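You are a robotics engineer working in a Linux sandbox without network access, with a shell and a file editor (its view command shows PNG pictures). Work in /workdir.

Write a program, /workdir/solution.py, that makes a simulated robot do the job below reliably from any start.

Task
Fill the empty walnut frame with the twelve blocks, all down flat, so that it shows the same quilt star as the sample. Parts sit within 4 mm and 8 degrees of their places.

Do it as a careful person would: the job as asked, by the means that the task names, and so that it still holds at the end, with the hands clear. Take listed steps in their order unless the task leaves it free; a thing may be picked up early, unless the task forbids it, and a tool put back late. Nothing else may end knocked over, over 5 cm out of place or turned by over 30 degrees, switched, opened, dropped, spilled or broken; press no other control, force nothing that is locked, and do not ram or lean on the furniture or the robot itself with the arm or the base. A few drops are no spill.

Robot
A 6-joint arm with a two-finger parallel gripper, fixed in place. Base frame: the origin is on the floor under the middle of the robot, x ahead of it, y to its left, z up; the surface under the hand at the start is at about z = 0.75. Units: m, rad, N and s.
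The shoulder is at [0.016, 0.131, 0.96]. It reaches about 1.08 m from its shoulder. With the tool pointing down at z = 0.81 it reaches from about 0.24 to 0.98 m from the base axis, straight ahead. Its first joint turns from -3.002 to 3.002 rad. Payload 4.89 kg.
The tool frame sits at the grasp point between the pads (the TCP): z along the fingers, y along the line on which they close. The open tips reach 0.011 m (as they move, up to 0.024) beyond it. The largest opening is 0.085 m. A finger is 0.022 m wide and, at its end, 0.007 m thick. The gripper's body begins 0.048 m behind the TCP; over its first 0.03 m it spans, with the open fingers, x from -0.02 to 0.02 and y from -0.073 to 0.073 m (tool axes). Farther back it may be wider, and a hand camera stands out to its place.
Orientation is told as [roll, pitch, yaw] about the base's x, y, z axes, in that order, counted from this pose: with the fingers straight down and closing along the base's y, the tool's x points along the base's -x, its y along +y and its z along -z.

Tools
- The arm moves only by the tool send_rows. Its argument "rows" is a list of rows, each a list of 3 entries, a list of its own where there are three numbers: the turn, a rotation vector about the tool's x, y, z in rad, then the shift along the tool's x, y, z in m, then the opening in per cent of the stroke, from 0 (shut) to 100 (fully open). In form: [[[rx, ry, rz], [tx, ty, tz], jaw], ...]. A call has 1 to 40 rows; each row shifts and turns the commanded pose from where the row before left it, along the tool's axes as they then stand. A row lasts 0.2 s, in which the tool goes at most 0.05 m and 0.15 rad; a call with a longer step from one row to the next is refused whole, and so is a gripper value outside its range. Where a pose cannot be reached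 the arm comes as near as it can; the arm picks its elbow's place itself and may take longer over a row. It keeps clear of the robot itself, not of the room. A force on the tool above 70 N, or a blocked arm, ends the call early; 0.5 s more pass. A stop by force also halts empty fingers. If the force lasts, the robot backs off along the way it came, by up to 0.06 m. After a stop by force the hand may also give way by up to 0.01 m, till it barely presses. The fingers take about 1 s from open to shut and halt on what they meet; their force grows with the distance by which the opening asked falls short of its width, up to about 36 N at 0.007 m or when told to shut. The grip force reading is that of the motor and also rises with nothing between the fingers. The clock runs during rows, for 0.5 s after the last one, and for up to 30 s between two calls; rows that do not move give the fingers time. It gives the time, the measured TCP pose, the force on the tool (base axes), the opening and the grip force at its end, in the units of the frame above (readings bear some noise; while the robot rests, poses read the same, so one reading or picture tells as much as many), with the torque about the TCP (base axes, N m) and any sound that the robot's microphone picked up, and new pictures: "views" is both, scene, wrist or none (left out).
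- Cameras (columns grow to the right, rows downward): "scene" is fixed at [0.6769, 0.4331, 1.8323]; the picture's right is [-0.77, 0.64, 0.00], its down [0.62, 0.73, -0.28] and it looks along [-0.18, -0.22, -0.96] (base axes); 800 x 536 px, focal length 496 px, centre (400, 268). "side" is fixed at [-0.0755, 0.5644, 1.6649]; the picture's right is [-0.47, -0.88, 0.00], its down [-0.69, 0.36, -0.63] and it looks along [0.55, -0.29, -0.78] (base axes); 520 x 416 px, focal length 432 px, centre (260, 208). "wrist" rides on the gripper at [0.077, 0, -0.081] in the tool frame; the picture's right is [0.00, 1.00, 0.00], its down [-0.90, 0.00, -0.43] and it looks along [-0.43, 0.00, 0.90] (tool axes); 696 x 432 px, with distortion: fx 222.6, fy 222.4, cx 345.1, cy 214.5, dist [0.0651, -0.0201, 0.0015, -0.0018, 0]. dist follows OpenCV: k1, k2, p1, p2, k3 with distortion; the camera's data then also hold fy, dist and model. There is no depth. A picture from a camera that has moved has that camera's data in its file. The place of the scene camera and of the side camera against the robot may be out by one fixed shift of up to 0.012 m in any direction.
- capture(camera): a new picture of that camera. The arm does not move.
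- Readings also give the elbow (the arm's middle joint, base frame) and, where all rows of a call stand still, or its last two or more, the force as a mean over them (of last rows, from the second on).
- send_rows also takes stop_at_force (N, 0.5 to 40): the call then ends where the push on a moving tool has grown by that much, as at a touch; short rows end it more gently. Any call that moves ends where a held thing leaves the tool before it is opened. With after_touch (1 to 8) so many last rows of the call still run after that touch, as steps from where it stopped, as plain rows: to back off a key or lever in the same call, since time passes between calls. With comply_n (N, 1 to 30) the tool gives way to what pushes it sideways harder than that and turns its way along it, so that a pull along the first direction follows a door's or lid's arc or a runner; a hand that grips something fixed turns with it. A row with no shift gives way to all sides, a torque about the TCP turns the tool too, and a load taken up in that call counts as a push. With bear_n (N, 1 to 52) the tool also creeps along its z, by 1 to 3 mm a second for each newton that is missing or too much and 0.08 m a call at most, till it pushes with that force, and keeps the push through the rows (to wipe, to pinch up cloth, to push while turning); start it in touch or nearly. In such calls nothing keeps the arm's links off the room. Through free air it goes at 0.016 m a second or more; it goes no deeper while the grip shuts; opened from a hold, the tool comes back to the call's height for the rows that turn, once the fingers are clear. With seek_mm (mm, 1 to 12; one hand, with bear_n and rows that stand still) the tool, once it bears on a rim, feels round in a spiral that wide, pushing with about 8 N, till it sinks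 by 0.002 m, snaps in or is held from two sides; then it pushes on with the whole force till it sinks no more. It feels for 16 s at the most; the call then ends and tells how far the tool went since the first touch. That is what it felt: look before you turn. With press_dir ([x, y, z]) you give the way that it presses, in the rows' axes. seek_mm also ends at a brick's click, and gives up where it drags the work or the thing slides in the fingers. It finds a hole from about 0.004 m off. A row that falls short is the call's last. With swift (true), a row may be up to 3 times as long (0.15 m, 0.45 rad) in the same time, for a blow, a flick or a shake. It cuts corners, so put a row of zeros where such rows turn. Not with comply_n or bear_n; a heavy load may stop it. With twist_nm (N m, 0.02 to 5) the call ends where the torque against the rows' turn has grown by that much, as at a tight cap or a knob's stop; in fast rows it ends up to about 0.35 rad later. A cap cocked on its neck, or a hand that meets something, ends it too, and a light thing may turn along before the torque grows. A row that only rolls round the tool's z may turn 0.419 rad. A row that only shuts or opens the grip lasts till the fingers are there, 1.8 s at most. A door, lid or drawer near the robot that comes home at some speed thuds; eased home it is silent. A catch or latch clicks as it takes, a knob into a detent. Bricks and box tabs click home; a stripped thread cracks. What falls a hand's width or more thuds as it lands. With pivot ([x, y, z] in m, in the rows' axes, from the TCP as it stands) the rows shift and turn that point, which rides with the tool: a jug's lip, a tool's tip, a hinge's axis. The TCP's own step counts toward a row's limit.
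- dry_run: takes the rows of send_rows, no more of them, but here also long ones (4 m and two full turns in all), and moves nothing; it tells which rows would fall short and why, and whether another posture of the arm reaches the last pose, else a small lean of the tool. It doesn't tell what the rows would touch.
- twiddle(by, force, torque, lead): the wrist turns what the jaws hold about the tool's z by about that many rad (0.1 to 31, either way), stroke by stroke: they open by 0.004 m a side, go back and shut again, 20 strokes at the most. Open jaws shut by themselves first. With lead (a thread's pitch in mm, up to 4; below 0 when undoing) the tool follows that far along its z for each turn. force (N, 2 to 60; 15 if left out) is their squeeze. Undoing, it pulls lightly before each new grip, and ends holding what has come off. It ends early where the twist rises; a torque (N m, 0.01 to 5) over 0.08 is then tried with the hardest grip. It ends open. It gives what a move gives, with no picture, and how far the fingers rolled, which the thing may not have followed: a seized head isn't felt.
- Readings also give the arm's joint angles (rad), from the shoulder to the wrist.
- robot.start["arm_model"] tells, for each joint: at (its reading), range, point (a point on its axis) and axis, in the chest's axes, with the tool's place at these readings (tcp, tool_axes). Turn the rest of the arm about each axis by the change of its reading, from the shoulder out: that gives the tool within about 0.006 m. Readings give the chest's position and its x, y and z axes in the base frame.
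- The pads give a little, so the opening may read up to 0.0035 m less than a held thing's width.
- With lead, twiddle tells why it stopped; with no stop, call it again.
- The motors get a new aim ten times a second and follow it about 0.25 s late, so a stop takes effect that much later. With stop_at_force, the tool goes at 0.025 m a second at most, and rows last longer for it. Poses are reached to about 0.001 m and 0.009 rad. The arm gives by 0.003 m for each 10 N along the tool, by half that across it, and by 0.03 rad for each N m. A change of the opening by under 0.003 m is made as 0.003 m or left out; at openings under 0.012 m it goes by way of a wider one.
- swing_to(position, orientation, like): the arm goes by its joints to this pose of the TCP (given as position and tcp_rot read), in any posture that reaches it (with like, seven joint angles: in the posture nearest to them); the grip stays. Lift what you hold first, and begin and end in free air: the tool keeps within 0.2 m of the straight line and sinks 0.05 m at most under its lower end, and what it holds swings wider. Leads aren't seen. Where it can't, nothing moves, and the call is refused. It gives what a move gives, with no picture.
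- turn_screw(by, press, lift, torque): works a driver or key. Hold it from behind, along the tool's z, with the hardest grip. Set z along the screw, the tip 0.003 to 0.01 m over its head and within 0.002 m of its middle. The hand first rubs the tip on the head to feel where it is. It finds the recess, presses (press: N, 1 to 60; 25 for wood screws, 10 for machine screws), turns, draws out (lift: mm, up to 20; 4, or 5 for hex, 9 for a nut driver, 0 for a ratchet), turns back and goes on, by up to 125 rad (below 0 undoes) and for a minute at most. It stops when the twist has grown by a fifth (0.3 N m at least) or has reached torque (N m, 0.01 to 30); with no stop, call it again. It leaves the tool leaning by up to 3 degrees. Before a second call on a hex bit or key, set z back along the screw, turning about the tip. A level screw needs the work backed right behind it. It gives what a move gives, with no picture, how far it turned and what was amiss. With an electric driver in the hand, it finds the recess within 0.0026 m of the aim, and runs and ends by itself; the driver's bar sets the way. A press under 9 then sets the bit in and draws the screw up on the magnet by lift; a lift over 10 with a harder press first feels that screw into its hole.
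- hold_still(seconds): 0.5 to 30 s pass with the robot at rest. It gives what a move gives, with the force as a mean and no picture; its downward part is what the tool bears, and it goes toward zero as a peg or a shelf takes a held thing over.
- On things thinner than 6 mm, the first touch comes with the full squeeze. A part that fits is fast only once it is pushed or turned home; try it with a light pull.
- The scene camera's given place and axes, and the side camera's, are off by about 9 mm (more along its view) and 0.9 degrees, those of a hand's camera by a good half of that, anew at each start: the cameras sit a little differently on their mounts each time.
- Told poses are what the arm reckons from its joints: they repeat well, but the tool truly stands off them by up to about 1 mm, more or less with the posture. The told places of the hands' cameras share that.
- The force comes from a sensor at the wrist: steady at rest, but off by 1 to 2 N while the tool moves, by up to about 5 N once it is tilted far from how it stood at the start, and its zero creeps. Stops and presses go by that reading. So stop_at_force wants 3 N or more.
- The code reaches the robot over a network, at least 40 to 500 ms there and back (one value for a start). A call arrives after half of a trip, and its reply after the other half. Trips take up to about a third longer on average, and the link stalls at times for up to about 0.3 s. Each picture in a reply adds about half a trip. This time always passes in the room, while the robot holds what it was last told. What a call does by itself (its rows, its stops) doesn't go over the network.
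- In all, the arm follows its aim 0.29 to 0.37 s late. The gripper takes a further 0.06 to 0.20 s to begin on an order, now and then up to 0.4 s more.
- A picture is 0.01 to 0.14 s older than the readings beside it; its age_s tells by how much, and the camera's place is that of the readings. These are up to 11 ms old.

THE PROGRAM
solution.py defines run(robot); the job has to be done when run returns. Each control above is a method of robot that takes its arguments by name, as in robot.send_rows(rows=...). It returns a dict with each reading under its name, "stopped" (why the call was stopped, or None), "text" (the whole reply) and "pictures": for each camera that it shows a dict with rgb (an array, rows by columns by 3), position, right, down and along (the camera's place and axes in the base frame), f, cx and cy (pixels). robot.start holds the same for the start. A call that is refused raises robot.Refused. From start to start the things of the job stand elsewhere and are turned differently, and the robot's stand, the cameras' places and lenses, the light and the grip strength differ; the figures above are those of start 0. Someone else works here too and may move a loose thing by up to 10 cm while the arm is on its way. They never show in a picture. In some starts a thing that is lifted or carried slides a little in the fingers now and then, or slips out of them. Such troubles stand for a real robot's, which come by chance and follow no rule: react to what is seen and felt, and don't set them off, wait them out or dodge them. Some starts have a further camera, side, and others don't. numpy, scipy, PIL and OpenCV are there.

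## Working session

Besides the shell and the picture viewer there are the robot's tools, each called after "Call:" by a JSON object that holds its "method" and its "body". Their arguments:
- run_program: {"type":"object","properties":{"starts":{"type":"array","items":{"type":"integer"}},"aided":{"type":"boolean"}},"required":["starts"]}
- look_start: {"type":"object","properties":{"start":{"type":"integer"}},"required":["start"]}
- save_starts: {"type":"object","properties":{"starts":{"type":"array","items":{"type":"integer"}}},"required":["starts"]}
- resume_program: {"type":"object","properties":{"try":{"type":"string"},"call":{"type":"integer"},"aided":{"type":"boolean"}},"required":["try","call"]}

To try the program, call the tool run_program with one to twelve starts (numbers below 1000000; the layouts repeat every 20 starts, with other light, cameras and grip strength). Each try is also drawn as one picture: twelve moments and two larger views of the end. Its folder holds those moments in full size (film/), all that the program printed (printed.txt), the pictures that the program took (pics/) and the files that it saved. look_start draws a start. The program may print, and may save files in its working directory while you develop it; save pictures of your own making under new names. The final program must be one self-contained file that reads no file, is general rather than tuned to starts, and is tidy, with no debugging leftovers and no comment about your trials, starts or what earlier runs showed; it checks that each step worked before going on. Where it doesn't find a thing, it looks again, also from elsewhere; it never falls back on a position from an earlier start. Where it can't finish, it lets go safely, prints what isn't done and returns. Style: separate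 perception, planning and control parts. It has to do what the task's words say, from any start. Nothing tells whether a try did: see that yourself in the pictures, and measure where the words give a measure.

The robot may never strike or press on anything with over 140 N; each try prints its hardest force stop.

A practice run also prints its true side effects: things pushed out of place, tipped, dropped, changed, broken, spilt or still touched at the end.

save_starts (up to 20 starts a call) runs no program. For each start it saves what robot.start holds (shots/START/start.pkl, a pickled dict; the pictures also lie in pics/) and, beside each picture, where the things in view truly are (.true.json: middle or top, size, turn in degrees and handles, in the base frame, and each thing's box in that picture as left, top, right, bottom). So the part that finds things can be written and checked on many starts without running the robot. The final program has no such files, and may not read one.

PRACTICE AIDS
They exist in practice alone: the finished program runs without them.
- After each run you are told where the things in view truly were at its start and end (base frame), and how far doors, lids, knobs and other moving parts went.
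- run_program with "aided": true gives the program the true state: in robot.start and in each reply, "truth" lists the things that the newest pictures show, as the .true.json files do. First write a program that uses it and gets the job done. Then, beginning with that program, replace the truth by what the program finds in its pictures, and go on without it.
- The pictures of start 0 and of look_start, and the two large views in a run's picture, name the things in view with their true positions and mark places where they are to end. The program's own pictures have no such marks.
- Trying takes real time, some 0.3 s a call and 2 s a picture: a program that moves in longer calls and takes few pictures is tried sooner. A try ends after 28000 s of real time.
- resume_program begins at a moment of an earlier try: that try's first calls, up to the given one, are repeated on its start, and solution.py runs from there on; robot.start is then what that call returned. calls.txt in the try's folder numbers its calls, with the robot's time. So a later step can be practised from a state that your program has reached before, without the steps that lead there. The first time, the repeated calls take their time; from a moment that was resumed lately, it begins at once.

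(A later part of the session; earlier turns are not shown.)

```bash
cd /workdir && cat src/a_head.py src/b_view.py src/c_frame.py
```

```text
"""Fill the walnut frame with the twelve blocks so that it shows the sample's quilt star.

The file has five parts: shapes, perception, planning, control and the job itself.
Lengths are in metres and angles in radians, in the robot's base frame unless stated.
"""
from copy import copy
from dataclasses import dataclass, field, replace
from functools import cached_property, lru_cache
from itertools import product

import cv2
import numpy as np
from scipy.ndimage import gaussian_filter, maximum_filter
from scipy.spatial.transform import Rotation

# ======================================================================================
# Shapes
# ======================================================================================

TABLE_Z = 0.75
BLOCK_HALF = np.array([0.017, 0.017, 0.011])
BEVEL = 0.0012
FRAME_HALF, POCKET_HALF, HUB_HALF, DISC_RADIUS = 0.082, 0.0705, 0.0345, 0.029
FRAME_HEIGHT, FLOOR_HEIGHT = 0.020, 0.012
CELL = 0.035
PAD_HALF_WIDTH = 0.011
COLOURS = ("yellow", "red", "teal")
PAINTS = COLOURS + ("white",)
SEARCH_EXTENT = (0.33, 0.62)
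QUARTER = np.pi / 2
UP = np.array([0.0, 0.0, 1.0])
TOOL_DOWN = np.diag([-1.0, 1.0, -1.0])


def wrap(angle, period=2 * np.pi):
    return (angle + period / 2) % period - period / 2


def turn(axis, angle):
    """Rotation matrices about the x, y or z axis (0, 1, 2) for one angle or many."""
    vector = np.asarray(angle, float)[..., None] * np.eye(3)[axis]
    return Rotation.from_rotvec(vector).as_matrix()


def ramp(value, low, high):
    """-1 at `low`, +1 at `high`, linear between them and constant beyond."""
    return np.clip(2 * (value - low) / (high - low) - 1, -1, 1)


def lattice(*axes):
    return np.stack(np.meshgrid(*axes, indexing="ij"), -1).reshape(-1, len(axes))


def unit(vector):
    return vector / np.linalg.norm(vector)


@dataclass(eq=False)
class Box:
    """A cuboid by its middle, its axes (columns) and its half sizes."""
    centre: np.ndarray
    axes: np.ndarray
    half: np.ndarray

    @property
    def yaw(self):
        return np.arctan2(self.axes[1, 0], self.axes[0, 0])

    def to_world(self, points):
        return np.asarray(points) @ self.axes.T + self.centre

    def to_local(self, points):
        return (np.asarray(points) - self.centre) @ self.axes

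    def corners(self, margin=0.0):
        return self.to_world(lattice(*[(-1, 1)] * 3) * (self.half + margin))

    def skin(self, spacing):
        """Points all over the surface."""
        points = lattice(*(np.linspace(-half, half, int(np.ceil(2 * half / spacing)) + 1) for half in self.half))
        return self.to_world(points[(np.abs(points) > self.half - 1e-6).any(1)])

    def shifted(self, shift):
        return replace(self, centre=self.centre + shift)

    def distance(self, points):
        """Distance of points from the surface, negative inside."""
        over = np.abs(self.to_local(points)) - self.half
        return np.linalg.norm(np.maximum(over, 0), axis=-1) + np.minimum(over.max(-1), 0)

    def hides(self, points, eye, margin=0.0):
        """Which of the points have this box between themselves and the eye."""
        origin = self.to_local(eye)
        ray = self.to_local(points) - origin + 1e-12
        a, b = (-self.half - margin - origin) / ray, (self.half + margin - origin) / ray
        enter, leave = np.minimum(a, b).max(-1), np.maximum(a, b).min(-1)
        return (enter < leave) & (enter < 1) & (leave > 0)


@dataclass(eq=False)
class Block(Box):
    """A star point block has its colour where x + y > 0 and is white elsewhere.

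    A block counts as studied when its pose comes from close views on three sides.
    """
    colour: str = "yellow"
    studied: bool = False

    @property
    def lies_flat(self):
        return abs(self.axes[2, 2]) > 0.999 and self.centre[2] < TABLE_Z + BLOCK_HALF[2] + 0.002

    def painted_parts(self, margin):
        """The corners of its parts, by their paint."""
        corners = self.corners(margin)
        return {"yellow": corners} if self.colour == "yellow" else {self.colour: corners[2:], "white": corners[:6]}

    def lookalikes(self):
        """The same block with each choice of axes that fits its paint."""
        spins = turn(2, QUARTER * np.arange(4 if self.colour == "yellow" else 1))
        flips = np.eye(3), np.array([[0, 1, 0], [1, 0, 0], [0, 0, -1]])
        return [replace(self, axes=self.axes @ flip @ spin) for flip in flips for spin in spins]

    def twin_like(self, other):
        """The lookalike whose axes come nearest to another block's."""
        return max(self.lookalikes(), key=lambda twin: np.sum(twin.axes * other.axes))


def frame_box(x, y, yaw):
    return Box(np.array([x, y, TABLE_Z + FRAME_HEIGHT / 2]), turn(2, yaw),
               np.array([FRAME_HALF, FRAME_HALF, FRAME_HEIGHT / 2]))


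@dataclass
class Pose:
    """A tool pose. The yaw is not wrapped, as it tells how far the wrist is wound."""
    position: np.ndarray
    yaw: float = 0.0
    pitch: float = 0.0
    roll: float = 0.0

    @cached_property
    def axes(self):
        return Rotation.from_euler("xyz", [self.roll, self.pitch, self.yaw]).as_matrix() @ TOOL_DOWN

    @property
    def vector(self):
        return np.r_[self.position, self.yaw, self.pitch, self.roll]

    def shifted(self, shift):
        return replace(self, position=self.position + shift)

    def backed(self, distance):
        return self.shifted(-distance * self.axes[:, 2])

    def towards(self, other, share):
        vector = self.vector + share * (other.vector - self.vector)
        return Pose(vector[:3], *vector[3:])

    def steps_to(self, other, shift, angle):
        """Poses on the way to another, at most that far and that angle apart."""
        change = other.vector - self.vector
        count = int(max(np.linalg.norm(change[:3]) / shift, np.abs(change[3:]).sum() / angle)) + 1
        return [self.towards(other, (i + 1) / count) for i in range(count)]

    def offset_to(self, other):
        """The turn and the shift that lead to another pose, in this one's tool axes."""
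        return Rotation.from_matrix(self.axes.T @ other.axes).as_rotvec(), (other.position - self.position) @ self.axes


def finger_reach(opening):
    """How far the fingertips stand beyond the TCP."""
    return np.interp(opening, [0, 0.034, 0.047, 0.065, 0.085], [0.0239, 0.0232, 0.0219, 0.018, 0.011])


def hand_boxes(opening):
    """Pads, knuckles, links and body of the gripper in the tool frame."""
    tip, side = finger_reach(opening), opening / 2
    spans = [(PAD_HALF_WIDTH, side, side + 0.008, tip - 0.022, tip),
             (0.014, side, side + 0.016, tip - 0.045, tip - 0.022),
             (0.020, side - 0.003, side + 0.033, tip - 0.060, tip - 0.045),
             (0.020, min(side, 0.02) - 0.008, 0.073, -0.085, tip - 0.060)]
    boxes = [Box(np.array([0, sign * (y0 + y1) / 2, (z0 + z1) / 2]), np.eye(3),
                 np.array([x, (y1 - y0) / 2, (z1 - z0) / 2]))
             for x, y0, y1, z0, z1 in spans for sign in (-1, 1)]
    return boxes + [Box(np.array([0, 0, -0.11]), np.eye(3), np.array([0.036, 0.04, 0.045]))]


def carried(box, pose):
    """A box given in the tool frame, in the base frame."""
    return replace(box, centre=pose.position + pose.axes @ box.centre, axes=pose.axes @ box.axes)


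def in_hand(box, pose):
    """A box given in the base frame, in the tool frame."""
    return replace(box, centre=(box.centre - pose.position) @ pose.axes, axes=pose.axes.T @ box.axes)


# ======================================================================================
# Perception
# ======================================================================================

class View:
    """A picture with its camera; `mount` (shift, turn) corrects the camera's told place."""

    def __init__(self, picture, tool=None, opening=None, mount=np.zeros(6)):
        self.rgb = np.asarray(picture["rgb"])
        self.told_eye = np.array(picture["position"], float)
        told_axes = np.array([picture["right"], picture["down"], picture["along"]], float).T
        self.told_axes = Rotation.from_matrix(told_axes).as_matrix()
        self.focal = np.array([picture["f"], picture.get("fy", picture["f"])])
        self.middle = np.array([picture["cx"], picture["cy"]])
        self.distortion = picture.get("dist", np.zeros(5))
        self.tool, self.opening = tool, opening
        self.set_mount(mount)

    def set_mount(self, mount):
        self.eye = self.told_eye + self.told_axes @ mount[:3]
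        self.axes = self.told_axes @ Rotation.from_rotvec(mount[3:]).as_matrix()
        self.__dict__.pop("usable", None)

    def project(self, points):
        """Pixels of points; those beyond the lens's field land far outside the picture."""
        local = (points - self.eye) @ self.axes
        depth = np.maximum(local[..., 2], 1e-3)
        beyond = np.maximum(np.hypot(local[..., 0], local[..., 1]) / (1.87 * depth), 1)
        x, y = local[..., 0] / (depth * beyond), local[..., 1] / (depth * beyond)
        k1, k2, p1, p2, k3 = self.distortion
        r2 = x * x + y * y
        gain = 1 + r2 * (k1 + r2 * (k2 + r2 * k3))
        u = x * gain + 2 * p1 * x * y + p2 * (r2 + 2 * x * x)
        v = y * gain + 2 * p2 * x * y + p1 * (r2 + 2 * y * y)
        return np.stack([u * beyond, v * beyond], -1) * self.focal + self.middle

    def outline(self, bodies):
        """Mask of the pixels covered by convex bodies, each given by its corners."""
        mask = np.zeros(self.rgb.shape[:2], np.uint8)
        for corners in bodies:
            if ((corners - self.eye) @ self.axes[:, 2]).max() > 0:
                pixels = np.clip(self.project(corners), -4000, 4000)
                cv2.fillConvexPoly(mask, cv2.convexHull(pixels.round().astype(np.int32)), 1)
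        return mask > 0

    def ignoring(self, blocks, boxes):
        """This view without the paint that known blocks account for, and without any on the boxes."""
        view = copy(self)
        view.paint = self.paint.copy()
        parts = [block.painted_parts(0.002) for block in blocks]
        for index, name in enumerate(PAINTS):
            covered = self.outline([part[name] for part in parts if name in part] + [box.corners() for box in boxes])
            view.paint[covered, index] = np.minimum(view.paint[covered, index], 0)
        return view

    @cached_property
    def usable(self):
        """1 where the picture shows the room, 0 on the hand and in the squeezed corners."""
        rows, columns = np.indices(self.rgb.shape[:2])
        radius = np.hypot(columns - self.middle[0], rows - self.middle[1]) / self.focal[0]
        mask = radius < 1.68
        if self.tool is not None:
            mask &= ~self.outline(carried(box, self.tool).corners(0.001) for box in hand_boxes(self.opening))
        return mask.astype(np.float32)

    @cached_property
    def image(self):
        return self.rgb.astype(np.float32)

    @cached_property
    def tones(self):
        """Log brightness, yellowness and redness; shade hardly changes the last two."""
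        red, green, blue = np.log(cv2.GaussianBlur(self.image, (0, 0), 0.8) + 4).transpose(2, 0, 1)
        return (red + green) / 2, (red + green) / 2 - blue, red - green

    @cached_property
    def wood_tones(self):
        """Brightness and yellowness of the bare table around each pixel, and its redness."""
        light, yellowness, redness = self.tones
        woody = (self.usable > 0) & (yellowness > 0.3) & (np.abs(redness - 0.22) < 0.16)
        woody &= light > np.percentile(light, 75) - 0.7

        def around(tone, scale):
            usual = np.median(tone[woody]) if woody.any() else np.median(tone)
            small = np.clip(np.where(woody, tone, usual)[::4, ::4] * scale, 0, 255).astype(np.uint8)
            return cv2.resize(cv2.medianBlur(small, 45), tone.shape[::-1]).astype(np.float32) / scale

        return around(light, 44), around(yellowness, 160), around(redness, 300)

    @cached_property
    def paint(self):
        """Per pixel, in the order of PAINTS: +1 for surely that paint, -1 for surely not."""
        light, yellowness, redness = self.tones
        wood_light, wood_yellowness, wood_redness = self.wood_tones
        light, redness = light - wood_light, redness - wood_redness
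        share = yellowness / np.maximum(wood_yellowness, 0.1)
        green_over_blue = yellowness - self.tones[2] / 2
        yellow = np.minimum.reduce([ramp(share, 1.05, 1.35), ramp(np.abs(redness), 0.3, 0.15), ramp(light, -1.3, -1)])
        red_over_green = 2 * np.exp(light) * np.sinh(self.tones[2] / 2)
        red = np.minimum(np.maximum(ramp(redness, 0.3, 0.6), ramp(red_over_green, 0.25, 0.45)),
                         ramp(green_over_blue, 0.4, 0.2))
        teal = np.minimum(ramp(redness, -0.3, -0.6), ramp(np.abs(green_over_blue), 0.5, 0.3))
        white = np.minimum.reduce([ramp(share, 0.8, 0.5), ramp(np.abs(redness + 0.15), 0.35, 0.2),
                                   ramp(light, -0.8, -0.45)])
        return (np.dstack([yellow, red, teal, white]) * self.usable[..., None]).astype(np.float32)

    @cached_property
    def warm(self):
        """Like the yellow paint's map, but only meant to tell it from walnut and other paints."""
        light, yellowness, redness = (tone - wood for tone, wood in zip(self.tones, self.wood_tones))
        share = 1 + yellowness / np.maximum(self.wood_tones[1], 0.1)
        warm = np.minimum.reduce([ramp(share, 0.5, 0.85), ramp(np.abs(redness), 0.35, 0.2), ramp(light, -0.8, -0.5)])
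        return (warm * self.usable).astype(np.float32)

    @cached_property
    def bare(self):
        """1 where the picture shows bare wood, so that nothing stands along that ray."""
        light, yellowness, redness = (tone - wood for tone, wood in zip(self.tones, self.wood_tones))
        share = 1 + yellowness / np.maximum(self.wood_tones[1], 0.1)
        wood = (share > 0.7) & (np.abs(redness) < 0.14) & (light > -0.65)
        return cv2.erode((wood * self.usable).astype(np.float32), np.ones((3, 3)))

    @cached_property
    def grain(self):
        """Per pixel, the direction across the edge there as (cos, sin) of twice its angle."""
        logs = np.log(cv2.GaussianBlur(self.image, (0, 0), 0.8) + 20)
        dx, dy = (cv2.Sobel(logs, -1, *order, scale=1 / 8) for order in ((1, 0), (0, 1)))
        xx, yy, xy = (dx * dx).mean(-1), (dy * dy).mean(-1), (dx * dy).mean(-1)
        power = xx + yy
        floor = 0.018 ** 2 + 2 * np.median(power) + 0.5 * cv2.dilate(power, np.ones((3, 3)))
        field = np.dstack([xx - yy, 2 * xy]) * (1.5 * self.usable / (power + floor))[..., None]
        return cv2.GaussianBlur(field.astype(np.float32), (0, 0), 0.8)


def pick(image, pixels):
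    """Interpolated values of an image at pixels (..., 2); 0 outside it."""
    flat = np.asarray(pixels, np.float32).reshape(-1, 2)
    count = len(flat)
    flat = np.concatenate([flat, np.zeros((1024 - count % 1024, 2), np.float32)])
    values = cv2.remap(image, flat.reshape(-1, 1024, 2), None, cv2.INTER_LINEAR)
    return values.reshape(-1, *image.shape[2:])[:count].reshape(pixels.shape[:-1] + image.shape[2:])


@dataclass
class Edges:
    """Points of a model (its own frame) with the picture's edges found for them."""
    points: np.ndarray
    pixels: np.ndarray
    normals: np.ndarray
    weights: np.ndarray
    trust: np.ndarray

    def misses(self, view, box):
        return ((view.project(box.to_world(self.points)) - self.pixels) * self.normals).sum(-1)

    def agreement(self, view, box):
        agrees = (np.abs(self.misses(view, box)) < 1.2) & (self.weights > 0)
        return (agrees * self.trust).sum() / max(self.trust.sum(), 25)


def find_edges(view, box, points, tangents, reach, trust, darker=None):
    """Search `reach` pixels to either side of a model's edge points for the picture's edge.

    With `darker` (a direction in the model for each point) only edges count
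    at which the brightness falls that way.
    """
    world = box.to_world(points)
    pixels = view.project(world)
    along = view.project(world + 1e-3 * tangents @ box.axes.T) - pixels
    along /= np.linalg.norm(along, axis=-1, keepdims=True)
    normals = along[:, ::-1] * [1, -1]
    steps = np.arange(-reach - 1.5, reach + 1.6, 0.5)
    lines = pixels[:, None] + steps[:, None] * normals[:, None]
    strips = lines[:, :, None] + np.arange(-2, 3)[:, None] * along[:, None, None]
    profile = pick(view.image, strips).mean(2)
    slope = (profile[:, 4:] + profile[:, 3:-1] - profile[:, 1:-3] - profile[:, :-4]) / 3
    if darker is None:
        strength = np.linalg.norm(slope, axis=-1) / np.sqrt(3)
    else:
        way = view.project(world + 1e-3 * darker @ box.axes.T) - pixels
        strength = -slope[..., :2].mean(-1) * np.sign((way * normals).sum(-1))[:, None]
    steps = steps[3:-3]
    before, here, after = strength[:, :-2], strength[:, 1:-1], strength[:, 2:]
    merit = np.where((here >= before) & (here > after), here, 0) / (1 + (steps / reach) ** 2)
    best = (np.arange(len(points)), merit.argmax(1))
    bend = np.minimum(before[best] - 2 * here[best] + after[best], -1e-6)
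    offset = steps[best[1]] + np.clip(0.25 * (before[best] - after[best]) / bend, -0.5, 0.5)
    weights = np.clip((here[best] - 2) / 8, 0, 1) * (merit[best] > 0)
    return Edges(points, pixels + offset[:, None] * normals, normals, weights * trust, trust)


def robust_fit(misses, start, scale, firmness=1.0):
    """Parameters that make the misses small, playing down those beyond `scale`.

    Each parameter times its firmness counts as one more miss.
    """
    p, nudges = np.array(start, float), 1e-5 * np.eye(len(start))
    stiffness = np.square(firmness) * np.ones(len(p))
    for _ in range(6):
        now = misses(p)
        slopes = np.array([misses(p + nudge) - now for nudge in nudges]) / 1e-5
        weighted = slopes / (1 + (now / scale) ** 2)
        p -= np.linalg.solve(weighted @ slopes.T + np.diag(stiffness), weighted @ now + stiffness * p)
    return p


# ---- the frame -----------------------------------------------------------------------

def square_ring(half, count=20):
    side = np.stack([np.full(count, half), np.linspace(-half, half, count, endpoint=False), np.zeros(count)], -1)
    return np.concatenate([side @ quarter.T for quarter in turn(2, QUARTER * np.arange(4))])


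def spot_frame(view):
    """How well the best place matches, and that frame: a pale disc in a dark hub and rim."""
    def light_on(points):
        pixels = view.project(points)
        return np.where(pick(view.usable, pixels) > 0.99, pick(view.tones[0], pixels), np.nan)

    step = 0.003
    x, y = np.arange(0.15, 1.15, step), np.arange(-0.7, 1.0, step)
    places = lattice(x, y, [TABLE_Z + FRAME_HEIGHT])
    light = light_on(places).reshape(len(x), len(y))
    dx, dy = np.nan_to_num(np.gradient(cv2.GaussianBlur(light, (5, 5), 1)))
    squareness = ((dx + 1j * dy) ** 4 / (dx * dx + dy * dy + 1e-3) ** 1.5).ravel()
    light = np.nan_to_num(light, nan=np.median(view.tones[0]))
    radius = np.hypot(*(np.indices((25, 25)) - 12)) * step
    disc, ring = radius < DISC_RADIUS - 0.002, np.abs(radius - HUB_HALF + 0.001) < 0.0025
    contrast = cv2.filter2D(light, -1, (disc / disc.sum() - ring / ring.sum()).astype(np.float32))
    peaks = np.flatnonzero(contrast == cv2.dilate(contrast, np.ones((15, 15))))
    best = (0.0, None)
    for peak in peaks[np.argsort(-contrast.flat[peaks])[:30]]:
        distance = np.hypot(*(places - places[peak]).T[:2])
        yaw = np.angle(squareness[np.abs(distance - FRAME_HALF - 0.005) < 0.018].sum()) / 4
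        rim, outside = (light_on(places[peak] + square_ring(FRAME_HALF + d) @ turn(2, -yaw)) for d in (-0.006, 0.009))
        darker = np.nan_to_num(np.clip(outside - rim, -0.8, 0.8)).mean()
        paler = np.nan_to_num(np.clip(light.flat[peak] - rim, -0.8, 0.5)).mean()
        match = np.cbrt(np.clip(contrast.flat[peak], 0, 0.7) * max(darker, 0) * max(paler, 0))
        if match > best[0]:
            best = (match, frame_box(*places[peak, :2], yaw))
    return best


def frame_edges(view, frame, hiders, reach):
    """The disc's rim and the frame's outline as found in a view."""
    top = FRAME_HEIGHT / 2
    angles = np.linspace(0, 2 * np.pi, 48, endpoint=False)
    outward = np.stack([np.cos(angles), np.sin(angles), 0 * angles], -1)
    points, darker, trust = [outward * DISC_RADIUS + top * UP], [outward], [np.ones(len(angles))]
    eye = frame.to_local(view.eye)
    spots = np.linspace(-0.076, 0.076, 24)[:, None]
    for side in turn(2, QUARTER * np.arange(4)):
        wall_shows = eye @ side[:, 0] > FRAME_HALF
        points.append(side[:, 0] * FRAME_HALF + spots * side[:, 1] + (-top if wall_shows else top) * UP)
        darker.append(np.tile(-side[:, 0], (len(spots), 1)))
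        trust.append(np.full(len(spots), 0.2 if wall_shows else 1.0))
    points, darker, trust = np.concatenate(points), np.concatenate(darker), np.concatenate(trust)
    clear = np.ones(len(points), bool)
    for shift in (-0.003, 0.003):
        clear &= pick(view.usable, view.project(frame.to_world(points + shift * darker))) > 0.99
    for box in hiders:
        clear &= ~box.hides(frame.to_world(points), view.eye, 0.002)
    return find_edges(view, frame, points[clear], np.cross(UP, darker[clear]), reach, trust[clear], darker[clear])


def moved_frame(frame, change):
    return frame_box(*([*frame.centre[:2], frame.yaw] + change))


def fit_frame(view, frame, hiders):
    """The frame's place from its edges in one view, and the share of them that agree."""
    for reach in (8, 4, 2):
        edges = frame_edges(view, frame, hiders(frame), reach)
        if (edges.weights > 0).sum() < 25:
            return frame, 0.0
        change = robust_fit(lambda p: edges.weights * edges.misses(view, moved_frame(frame, p)),
                            np.zeros(3), reach / 4, [300, 300, 30])
        frame = moved_frame(frame, change)
    return frame, edges.agreement(view, frame)


def fit_mount(views, frame, found, mount, scale):
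    """The camera mount and the frame that best explain the edges found in views."""
    def misses(p):
        for view in views:
            view.set_mount(p[:6])
        moved = moved_frame(frame, p[6:])
        return np.concatenate([edges.weights * edges.misses(view, moved) for view, edges in zip(views, found)])

    p = robust_fit(misses, np.r_[mount, np.zeros(3)], scale, np.repeat([400 * scale, 200 * scale, 1], 3))
    misses(p)
    return p[:6], moved_frame(frame, p[6:])


def sight_frame(view):
    """The frame's rough place and its edges for a camera whose mount is unknown, or None."""
    frame, mount = spot_frame(view)[1], np.zeros(6)
    if frame is None:
        return None
    for reach in (12, 8, 5, 3, 2):
        edges = frame_edges(view, frame, (), reach)
        if (edges.weights > 0).sum() < 50:
            return None
        mount, frame = fit_mount([view], frame, [edges], mount, reach / 4)
    return (frame, edges) if edges.agreement(view, frame) > 0.6 else None


def calibrate(views, sightings):
    """The camera mount that makes views of the frame agree, that frame and the worst agreement."""
    frame, mount = sightings[0][0], np.zeros(6)
    found = [replace(edges, points=edges.points @ turn(2, np.round((frame.yaw - seen.yaw) / QUARTER) * QUARTER))
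             for seen, edges in sightings]
    for scale in (4, 1):
        mount, frame = fit_mount(views, frame, found, mount, scale)
    for reach in (3, 2):
        found = [frame_edges(view, frame, (), reach) for view in views]
        mount, frame = fit_mount(views, frame, found, mount, reach / 6)
    return mount, frame, min(edges.agreement(view, frame) for view, edges in zip(views, found))
```

```bash
cd /workdir && cat src/d_block.py src/e_star.py src/f_relief.py
```

```text
# ---- the blocks ----------------------------------------------------------------------

@lru_cache
def block_faces(spacing):
    """Sample points on a block's faces, their normals, and whether they bear its colour."""
    points, normals = [], []
    for axis, sign in product(range(3), (-1, 1)):
        counts = np.round(2 * BLOCK_HALF / spacing).astype(int)
        ticks = [(np.arange(n) + 0.5) * 2 * half / n - half for n, half in zip(counts, BLOCK_HALF)]
        ticks[axis] = [sign * BLOCK_HALF[axis]]
        points.append(lattice(*ticks))
        normals.append(np.tile(sign * np.eye(3)[axis], (len(points[-1]), 1)))
    points, normals = np.concatenate(points), np.concatenate(normals)
    off_seam = np.abs(points[:, 0] + points[:, 1]) > 1e-4
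    return points[off_seam], normals[off_seam], (points[:, 0] + points[:, 1] > 0)[off_seam]


@lru_cache
def block_lines(two_tone):
    """Sample points on a block's edges and seams, their tangents and the faces that meet there."""
    basis, rows = np.eye(3), []
    shares = np.linspace(-0.8, 0.8, 6)
    for along in range(3):
        a, b = (along + 1) % 3, (along + 2) % 3
        for sign_a, sign_b, share in product((-1, 1), (-1, 1), shares):
            point = (sign_a * basis[a] + sign_b * basis[b]) * (BLOCK_HALF - BEVEL / 3)
            rows.append((point + share * basis[along] * BLOCK_HALF, basis[along], sign_a * basis[a], sign_b * basis[b]))
    for sign, share in product((-1, 1), shares) if two_tone else ():
        rows.append((np.array([share, -share, sign]) * BLOCK_HALF, np.array([0.7, -0.7, 0]), sign * UP, sign * UP))
    return [np.array(column) for column in zip(*rows)]


def paint_match(view, colour, centres, axes, spacing=0.0043, swell=0.0):
    """For many poses: the summed paint agreement and the seen and whole area, in block faces."""
    points, normals, coloured = block_faces(spacing)
    points = points * (1 + swell / BLOCK_HALF)
    sight = np.einsum("ni,nij->nj", view.eye - centres, axes)
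    sight /= np.linalg.norm(sight, axis=1, keepdims=True)
    area = np.maximum(sight @ normals.T, 0) * (spacing / (2 * BLOCK_HALF[0])) ** 2
    facing = area.any(0)
    pixels = view.project(centres[:, None] + points[facing] @ axes.transpose(0, 2, 1))
    paint, area = pick(view.paint, pixels), area[:, facing]
    white = PAINTS.index("yellow" if colour == "yellow" else "white")
    value = np.where(coloured[facing], paint[..., PAINTS.index(colour)], paint[..., white])
    return (area * value).sum(1), (area * pick(view.usable, pixels)).sum(1), area.sum(1)


def edge_match(view, colour, centres, axes):
    """For many poses: how well the picture's edges run along the block's, 0 to about 1."""
    points, tangents, first, second = block_lines(colour != "yellow")
    sight = np.einsum("ni,nij->nj", view.eye - centres, axes)[:, None] - points
    shows_first, shows_second = (sight * first).sum(-1) > 0, (sight * second).sum(-1) > 0
    crease = shows_first & shows_second & (first != second).any(1)
    weight = (shows_first | shows_second) * np.where(crease, 0.4, 1.0)
    pixels, ahead = (view.project(centres[:, None] + p @ axes.transpose(0, 2, 1))
                     for p in (points, points + 1e-3 * tangents))
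    du, dv = np.moveaxis(ahead - pixels, -1, 0)
    length = np.hypot(du, dv) + 1e-9
    grain = pick(view.grain, pixels)
    value = (grain[..., 0] * (dv * dv - du * du) - grain[..., 1] * 2 * du * dv) / length ** 2
    return (weight * length * value).sum(1) / (weight * length).sum(1)


def block_match(views, colour, centres, axes):
    return np.mean([paint_match(view, colour, centres, axes)[0] / 1.4 + edge_match(view, colour, centres, axes)
                    for view in views], axis=0)


def climb(score, start, spread, rounds, count, shrink=0.65):
    """Maximise a score of many parameter rows by ever narrower random search."""
    random = np.random.default_rng(0)
    best, spread = np.array(start, float), np.array(spread, float)
    for _ in range(rounds):
        trials = best + spread * random.normal(size=(count, len(best))) * (np.arange(count) > 0)[:, None]
        values = score(trials)
        best, spread = trials[values.argmax()], spread * shrink
    return best, values.max()


def views_of(point, views, count=3):
    """The nearest views that show the surroundings of a point."""
    around = point + lattice(*[(-0.012, 0.012)] * 3)
    showing = [view for view in views if pick(view.usable, view.project(around)).mean() > 0.6]
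    return sorted(showing, key=lambda view: np.linalg.norm(view.eye - point))[:count]


def fit_flat_block(views, colour, near, radius=0.015):
    """The block lying flat with its middle near a point, at that point's height."""
    def poses(rows):
        return np.c_[rows[:, :2], np.full(len(rows), near[2])], turn(2, rows[:, 2])

    offsets = np.linspace(-radius, radius, 7)
    yaws = np.arange(0, QUARTER, 0.27) if colour == "yellow" else np.arange(0, 2 * np.pi, 0.4)
    rows = lattice(near[0] + offsets, near[1] + offsets, yaws)
    rough = sum(paint_match(view, colour, *poses(rows), spacing=0.0068)[0] for view in views[:2])
    starts = [rows[rough.argmax()]]
    if colour == "yellow":
        starts = [starts[0] + [0, 0, extra] for extra in (-0.5, 0, 0.5)]

    def score(trials):
        return block_match(views, colour, *poses(trials))

    row = max((climb(score, start, (0.003, 0.003, 0.15), 3, 50) for start in starts), key=lambda r: r[1])[0]
    centres, axes = poses(climb(score, row, (0.001, 0.001, 0.06), 4, 40)[0][None])
    return Block(centres[0], axes[0], BLOCK_HALF, colour)


def block_evidence(view, block):
    """Paint agreement, its excess over the surroundings, and edge agreement, where it is seen."""
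    pose = block.centre[None], block.axes[None]
    inside, seen, whole = (value[0] for value in paint_match(view, block.colour, *pose))
    swollen, swollen_seen, _ = (value[0] for value in paint_match(view, block.colour, *pose, swell=0.008))
    inside /= max(seen, 0.05)
    around = (swollen / max(swollen_seen, 0.05) - 0.4 * inside) / 0.6
    return np.array([inside, inside - around, edge_match(view, block.colour, *pose)[0] * whole / max(seen, 0.05)])


def paint_spots(view, colour, middle, extent):
    """Places around a point where a block's worth of that paint stands out."""
    step, height = 0.003, TABLE_Z + 1.5 * BLOCK_HALF[2]
    x, y = (middle[i] + np.arange(-extent[i], extent[i], step) for i in (0, 1))
    places = lattice(x, y, [height])
    paint = pick(view.paint, view.project(places))[:, PAINTS.index(colour)].reshape(len(x), len(y))
    seen = pick(view.usable, view.project(places)).reshape(paint.shape)
    share = (paint + seen) / 2
    contrast = cv2.GaussianBlur(share, (0, 0), 0.008 / step) - cv2.GaussianBlur(share, (0, 0), 0.03 / step)
    peaks = np.flatnonzero((contrast == cv2.dilate(contrast, np.ones((9, 9)))) & (contrast > 0.15))
    return [(contrast.flat[peak], places[peak]) for peak in peaks]


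def is_sure(views, block):
    """Whether the views bear out a block in that pose."""
    inside, excess, edges = np.mean([block_evidence(view, block) for view in views], axis=0)
    least = 0.2 if block.colour != "yellow" else -0.3
    return inside > least and edges > 0.2 and excess + 2 * edges > 1.65


def find_flat_blocks(views, colour, middle, taken):
    """Blocks of a colour flat on the table, the surest first; none in the `taken` boxes."""
    spots = [spot for view in views for spot in paint_spots(view, colour, middle, SEARCH_EXTENT)]
    tried, found = [], []
    for _, place in sorted(spots, key=lambda spot: -spot[0]):
        place = np.r_[place[:2], TABLE_Z + BLOCK_HALF[2]]
        near = views_of(place, views)
        if len(near) < 2 or any(np.linalg.norm(place - other) < 0.018 for other in tried):
            continue
        if any(box.distance(place) < 0.006 for box in [*taken, *(block for _, block in found)]):
            continue
        tried.append(place)
        block = fit_flat_block(near, colour, place)
        if is_sure(near, block) and all(box.distance(block.centre) > 0.012 for box in taken):
            _, excess, edges = np.mean([block_evidence(view, block) for view in near], axis=0)
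            found.append((excess + 2 * edges, block))
    blocks = []
    for _, block in sorted(found, key=lambda item: -item[0]):
        if all(np.linalg.norm(block.centre - other.centre) > 0.028 for other in blocks):
            blocks.append(block)
    return blocks


def paint_clumps(views, colour, place):
    """The points near a place, on the table or above it, around which a block's paints crowd most."""
    ticks, heights = np.arange(-0.1, 0.101, 0.004), np.arange(0.011, 0.052, 0.004)
    points = lattice(place[0] + ticks, place[1] + ticks, TABLE_Z + heights)
    paint = np.mean([pick(view.paint, view.project(points)).clip(0) for view in views], axis=0)
    paint = paint.reshape(len(ticks), len(ticks), len(heights), len(PAINTS))
    coloured = paint[..., PAINTS.index(colour)]
    painted = coloured if colour == "yellow" else coloured + paint[..., PAINTS.index("white")]
    crowd = gaussian_filter(painted ** 2, 2) - 0.6 * gaussian_filter(painted ** 2, (6, 6, 2))
    crowd, clumps = (crowd * np.sqrt(gaussian_filter(coloured, 3))).ravel(), []
    for _ in range(5):
        clumps.append(points[crowd.argmax()])
        crowd[np.linalg.norm(points - clumps[-1], axis=1) < 0.028] = -np.inf
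    return clumps


def fit_free_block(views, colour, clumps, others):
    """The best fitting block in any pose near one of the points, outside the table and other blocks."""
    def intrusion(centres, axes):
        depth = TABLE_Z - centres[:, 2] + np.abs(axes[:, 2]) @ BLOCK_HALF
        for other in others:
            depth = np.maximum(depth, BLOCK_HALF[2] - other.distance(centres))
        return 100 * np.maximum(depth - 0.001, 0)

    def refine(centre, axes, spread, rounds):
        def poses(rows):
            return rows[:, :3], Rotation.from_rotvec(rows[:, 3:]).as_matrix() @ axes

        row, value = climb(lambda rows: block_match(views, colour, *poses(rows)) - intrusion(*poses(rows)),
                           np.r_[centre, 0, 0, 0], np.repeat([spread, 55 * spread], 3), rounds, 60, 0.78)
        return value, row[:3], poses(row[None])[1][0]

    fits = []
    for clump in clumps:
        axes = Rotation.random(2000, random_state=0).as_matrix()
        centres = clump + np.random.default_rng(0).normal(0, 0.004, (len(axes), 3))
        rough = np.mean([paint_match(view, colour, centres, axes, spacing=0.0068)[0] for view in views], axis=0)
        fits += [refine(centres[i], axes[i], 0.004, 3) for i in np.argsort(intrusion(centres, axes) - rough)[:9]]
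    for count, spread, rounds in ((12, 0.003, 5), (3, 0.0015, 6)):
        fits = [refine(*fit[1:], spread, rounds) for fit in sorted(fits, key=lambda fit: -fit[0])[:count]]
    return Block(*max(fits, key=lambda fit: fit[0])[1:], BLOCK_HALF, colour)


def find_block_near(views, colour, place, others, sample):
    """A block of that colour, however it lies, within a hand's width of a place; or None."""
    def score(block):
        return block_match(views, colour, block.centre[None], block.axes[None])[0]

    views = [view.ignoring(others, sample) for view in views]
    others = [other for other in others if np.linalg.norm(other.centre - place) < 0.18]
    block = fit_free_block(views, colour, paint_clumps(views, colour, place), others)
    flat = fit_flat_block(views, colour, np.r_[block.centre[:2], TABLE_Z + BLOCK_HALF[2]], 0.009)
    note("free", colour, block.centre.round(3), block.axes[2].round(2), round(score(block), 2), round(score(flat), 2), np.mean([block_evidence(view, block) for view in views], axis=0).round(2))
    if score(flat) > score(block) - 0.12 and all(other.distance(flat.centre) > 0.012 for other in others):
        block = flat
    return replace(block, studied=True) if is_sure(views, block) else None


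def held_edges(view, block, reach):
    """The outline of a held block's front, the back edge of its top, and its seam."""
    axes = block.axes.T @ view.tool.axes
    front = np.eye(3)[np.abs(axes[:, 0]).argmax()] * np.sign(axes[np.abs(axes[:, 0]).argmax(), 0])
    up = -np.eye(3)[np.abs(axes[:, 2]).argmax()] * np.sign(axes[np.abs(axes[:, 2]).argmax(), 2])
    side = np.cross(up, front)
    lines = [((front - up) * BLOCK_HALF, side, 0.75, 9),
             ((up - front) * BLOCK_HALF + front * BEVEL, side, 0.6, 7),
             ((front + side) * BLOCK_HALF, up, 0.6, 4),
             ((front - side) * BLOCK_HALF, up, 0.6, 4)]
    if block.colour != "yellow":
        lines.append((up * BLOCK_HALF, np.array([1.0, -1.0, 0.0]), 0.65, 9))
    points = np.concatenate([middle + np.linspace(-span, span, count)[:, None] * tangent * BLOCK_HALF
                             for middle, tangent, span, count in lines])
    tangents = np.concatenate([np.tile(tangent, (count, 1)) for _, tangent, _, count in lines])
    return find_edges(view, block, points, tangents, reach, np.ones(len(points)))


def fit_held_block(view, expected):
    """The block between the fingers, or None, and whether it has slid from where it was taken."""
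    tool = view.tool.axes

    def poses(rows):
        spin = Rotation.from_rotvec(rows[:, 3:] * tool[:, 1]).as_matrix()
        return expected.centre + rows[:, :3] @ tool.T, spin @ expected.axes

    def block_for(row):
        centres, axes = poses(row[None])
        return replace(expected, centre=centres[0], axes=axes[0])

    def score(rows):
        return block_match([view], expected.colour, *poses(rows))

    def refine(row, firmness):
        for reach in (3, 2):
            edges = held_edges(view, block_for(row), reach)
            row = robust_fit(lambda p: edges.weights * edges.misses(view, block_for(p)), row, 0.5, firmness)
        return row, np.sum(edges.weights * np.exp(-(edges.misses(view, block_for(row)) / 0.7) ** 2)) / len(edges.points)

    firm, firm_fit = refine(climb(score, np.zeros(4), (0.001, 0.0004, 0, 0), 4, 30)[0], [100, 100, 400, 60])
    loose, loose_fit = refine(climb(score, firm, (0.004, 0.0004, 0.004, 0.15), 9, 120, 0.7)[0], [30, 100, 30, 1])
    gain = np.diff(score(np.array([firm, loose])))[0]
    slid = gain > 0.12 or (loose_fit > firm_fit + 0.15 and gain > -0.03)
    row, fit = (loose, loose_fit) if slid else (firm, firm_fit)
    seen = fit > 0.3 and block_evidence(view, block_for(row))[0] > -0.2
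    return (block_for(row) if seen else None), slid


# ---- the star ------------------------------------------------------------------------

CELLS = [cell for cell in product((-1.5, -0.5, 0.5, 1.5), repeat=2) if 1.5 in np.abs(cell)]
DESIGNS = [("yellow", 0)] + list(product(("red", "teal"), range(4)))


def design_match(view, centres, axes):
    """For many poses of a star's face: each cell's agreement with each design, and its share seen."""
    spots = lattice(*[np.linspace(-0.0135, 0.0135, 6)] * 2, [0.0])
    points = (np.c_[CELLS, np.zeros(len(CELLS))][:, None] * CELL + spots).reshape(-1, 3)
    pixels = view.project(centres[:, None] + points @ axes.transpose(0, 2, 1))
    pixels = pixels.reshape(len(centres), len(CELLS), len(spots), 2)
    paint = pick(view.paint, pixels)
    side = np.sign(np.round(turn(2, QUARTER * np.arange(4)) @ [1, 1, 0] @ spots.T, 6)).T
    coloured, white = (side > 0) / np.abs(side).sum(0), (side < 0) / np.abs(side).sum(0)
    matches = [pick(view.warm, pixels).mean(-1, keepdims=True)]
    matches += [paint[..., PAINTS.index(colour)] @ coloured + paint[..., 3] @ white for colour in ("red", "teal")]
    return np.concatenate(matches, -1), pick(view.usable, pixels).mean(-1)


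def spot_sample(views, frame):
    """The place above the table, away from the frame, where red and teal crowd most."""
    step = 0.006
    x, y = np.arange(0.2, 1.2, step), np.arange(-0.7, 1.2, step)
    places = lattice(x, y, [TABLE_Z + 0.09])
    crowd = np.zeros((len(x), len(y)))
    for view in views:
        pixels = view.project(places).reshape(len(x), len(y), 2)
        shares = cv2.GaussianBlur(np.maximum(pick(view.paint, pixels)[..., 1:], 0), (0, 0), 0.03 / step)
        crowd += np.cbrt(shares.min(-1) ** 2 * shares[..., 2])
    crowd = np.where(frame.distance(places) > 0.1, crowd.ravel(), 0)
    return places[crowd.argmax()]


def read_sample(views, near):
    """The sample's face as a flat box and its designs by cell, or None if it can't be read.

    The face's x axis points up its slope and its z axis out of it.
    """
    def poses(rows):
        return rows[:, :3], turn(2, rows[:, 3]) @ turn(1, -rows[:, 4])

    def score(rows, looks):
        centres, axes = poses(rows)
        return sum(design_match(view, centres, axes)[0][..., 1:].max(-1).clip(0).sum(-1) ** 2
                   * (((view.eye - centres) * axes[..., 2]).sum(-1) > 0) for view in looks)

    random = np.random.default_rng(0)
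    heading = np.arctan2(*(near - views[0].eye)[1::-1])
    rows = np.r_[near, heading, 0.8] + random.uniform(-1, 1, (5000, 5)) * [0.045, 0.045, 0.04, 1.2, 0.6]
    rough = np.concatenate([score(part, views[:1]) for part in np.split(rows, 10)])
    fits = [climb(lambda r: score(r, views), row, (0.008, 0.008, 0.008, 0.12, 0.12), 9, 80, 0.78)
            for row in rows[np.argsort(-rough)[:5]]]
    centres, axes = poses(max(fits, key=lambda fit: fit[1])[0][None])
    matches, seen = zip(*(design_match(view, centres, axes) for view in views))
    match = np.sum(matches, axis=0)[0] / np.maximum(np.sum(seen, axis=0)[0], 0.5)[:, None]
    star = {}
    for cell, row in zip(CELLS, match):
        second, best = np.sort(row[1:])[-2:]
        if best > 0.45 and best > second + 0.15:
            star[cell] = DESIGNS[1 + row[1:].argmax()]
        elif best < 0.2 and row[0] > -0.5:
            star[cell] = DESIGNS[0]
    if sorted(colour for colour, _ in star.values()) != sorted(COLOURS * 4):
        return None
    return Box(centres[0], axes[0], np.array([FRAME_HALF, FRAME_HALF, 0.0])), star


def sample_boxes(face):
    """The room taken by the sample: its board, the foot under it and the prop behind it."""
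    board = Box(face.to_world([0, 0, -0.017]), face.axes, face.half + 0.017 * UP)
    level = turn(2, face.yaw)
    depth = (board.corners() @ level)[:, 0]
    middle, half = board.centre @ level, np.ptp(depth) / 2
    height = board.centre[2] - TABLE_Z
    foot = Box(level @ [middle[0] - 0.005, middle[1], TABLE_Z + 0.012], level, np.array([half + 0.01, FRAME_HALF, 0.012]))
    prop = Box(level @ [middle[0] + half / 2, middle[1], TABLE_Z + height / 2], level,
               np.array([half / 2, 0.06, height / 2]))
    return [board, foot, prop]


def seated(frame, cell, design):
    """The block of that design as it lies when it is down in its cell."""
    centre = [cell[0] * CELL, cell[1] * CELL, FLOOR_HEIGHT - FRAME_HEIGHT / 2 + BLOCK_HALF[2]]
    return Block(frame.to_world(centre), frame.axes @ turn(2, design[1] * QUARTER), BLOCK_HALF, design[0])


def cell_agreement(views, frame, star):
    """For each cell of the frame, how well it shows its design (-1 to 1); NaN where unseen."""
    face = frame.to_world((FLOOR_HEIGHT - FRAME_HEIGHT / 2 + 2 * BLOCK_HALF[2]) * UP)
    matches, seen = zip(*(design_match(view, face[None], frame.axes[None]) for view in views))
    match, seen = np.sum(matches, axis=0)[0], np.sum(seen, axis=0)[0]
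    return {cell: match[i, DESIGNS.index(star[cell])] / seen[i] if seen[i] > 0.6 else np.nan
            for i, cell in enumerate(CELLS)}


# ---- the rest of the table -----------------------------------------------------------

class Relief:
    """The room above the table in small cubes: those that no view has seen through may be solid."""
    STEP, OVERHANG = 0.008, 0.048
    CORNER, SHAPE = np.array([0.1, -0.8, TABLE_Z + 0.002]), (138, 238, 22)

    def __init__(self):
        self.unseen = np.ones(self.SHAPE, bool)
        self.solid = np.zeros(self.SHAPE)

    def add(self, views, known):
        """Take in views. The `known` boxes are dealt with elsewhere, and the room short of them is free."""
        for view in views:
            open_rays = np.maximum(view.bare, view.outline(box.corners(0.003) for box in known) * view.usable)
            cubes = np.argwhere(self.unseen)
            self.unseen[tuple(cubes[pick(open_rays, view.project(self.CORNER + self.STEP * cubes)) > 0.5].T)] = False
        x, y, z = (self.CORNER[i] + self.STEP * np.arange(self.SHAPE[i]) for i in range(3))
        corners = np.concatenate([box.corners() for box in known])
        front = np.min(corners[:, :1] + 0.15 * np.abs(y - corners[:, 1:2]), axis=0)
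        unseen = self.unseen & (x[:, None] > front + 0.02)[..., None]
        standing = np.logical_and.accumulate(unseen, axis=2)
        width = 2 * round(self.OVERHANG / self.STEP) + 1
        weight = np.minimum((z - z[0]) / 0.03, 1) * (z < z[-1])
        self.solid = unseen * maximum_filter(standing, (width, width, 1)) * weight

    def doubt(self, points):
        """For each point, from 0 where it is free to 1 where something may be in the way."""
        cubes = np.clip(np.round((points - self.CORNER) / self.STEP).astype(int), 0, np.array(self.SHAPE) - 1)
        return self.solid[tuple(np.moveaxis(cubes, -1, 0))]
```

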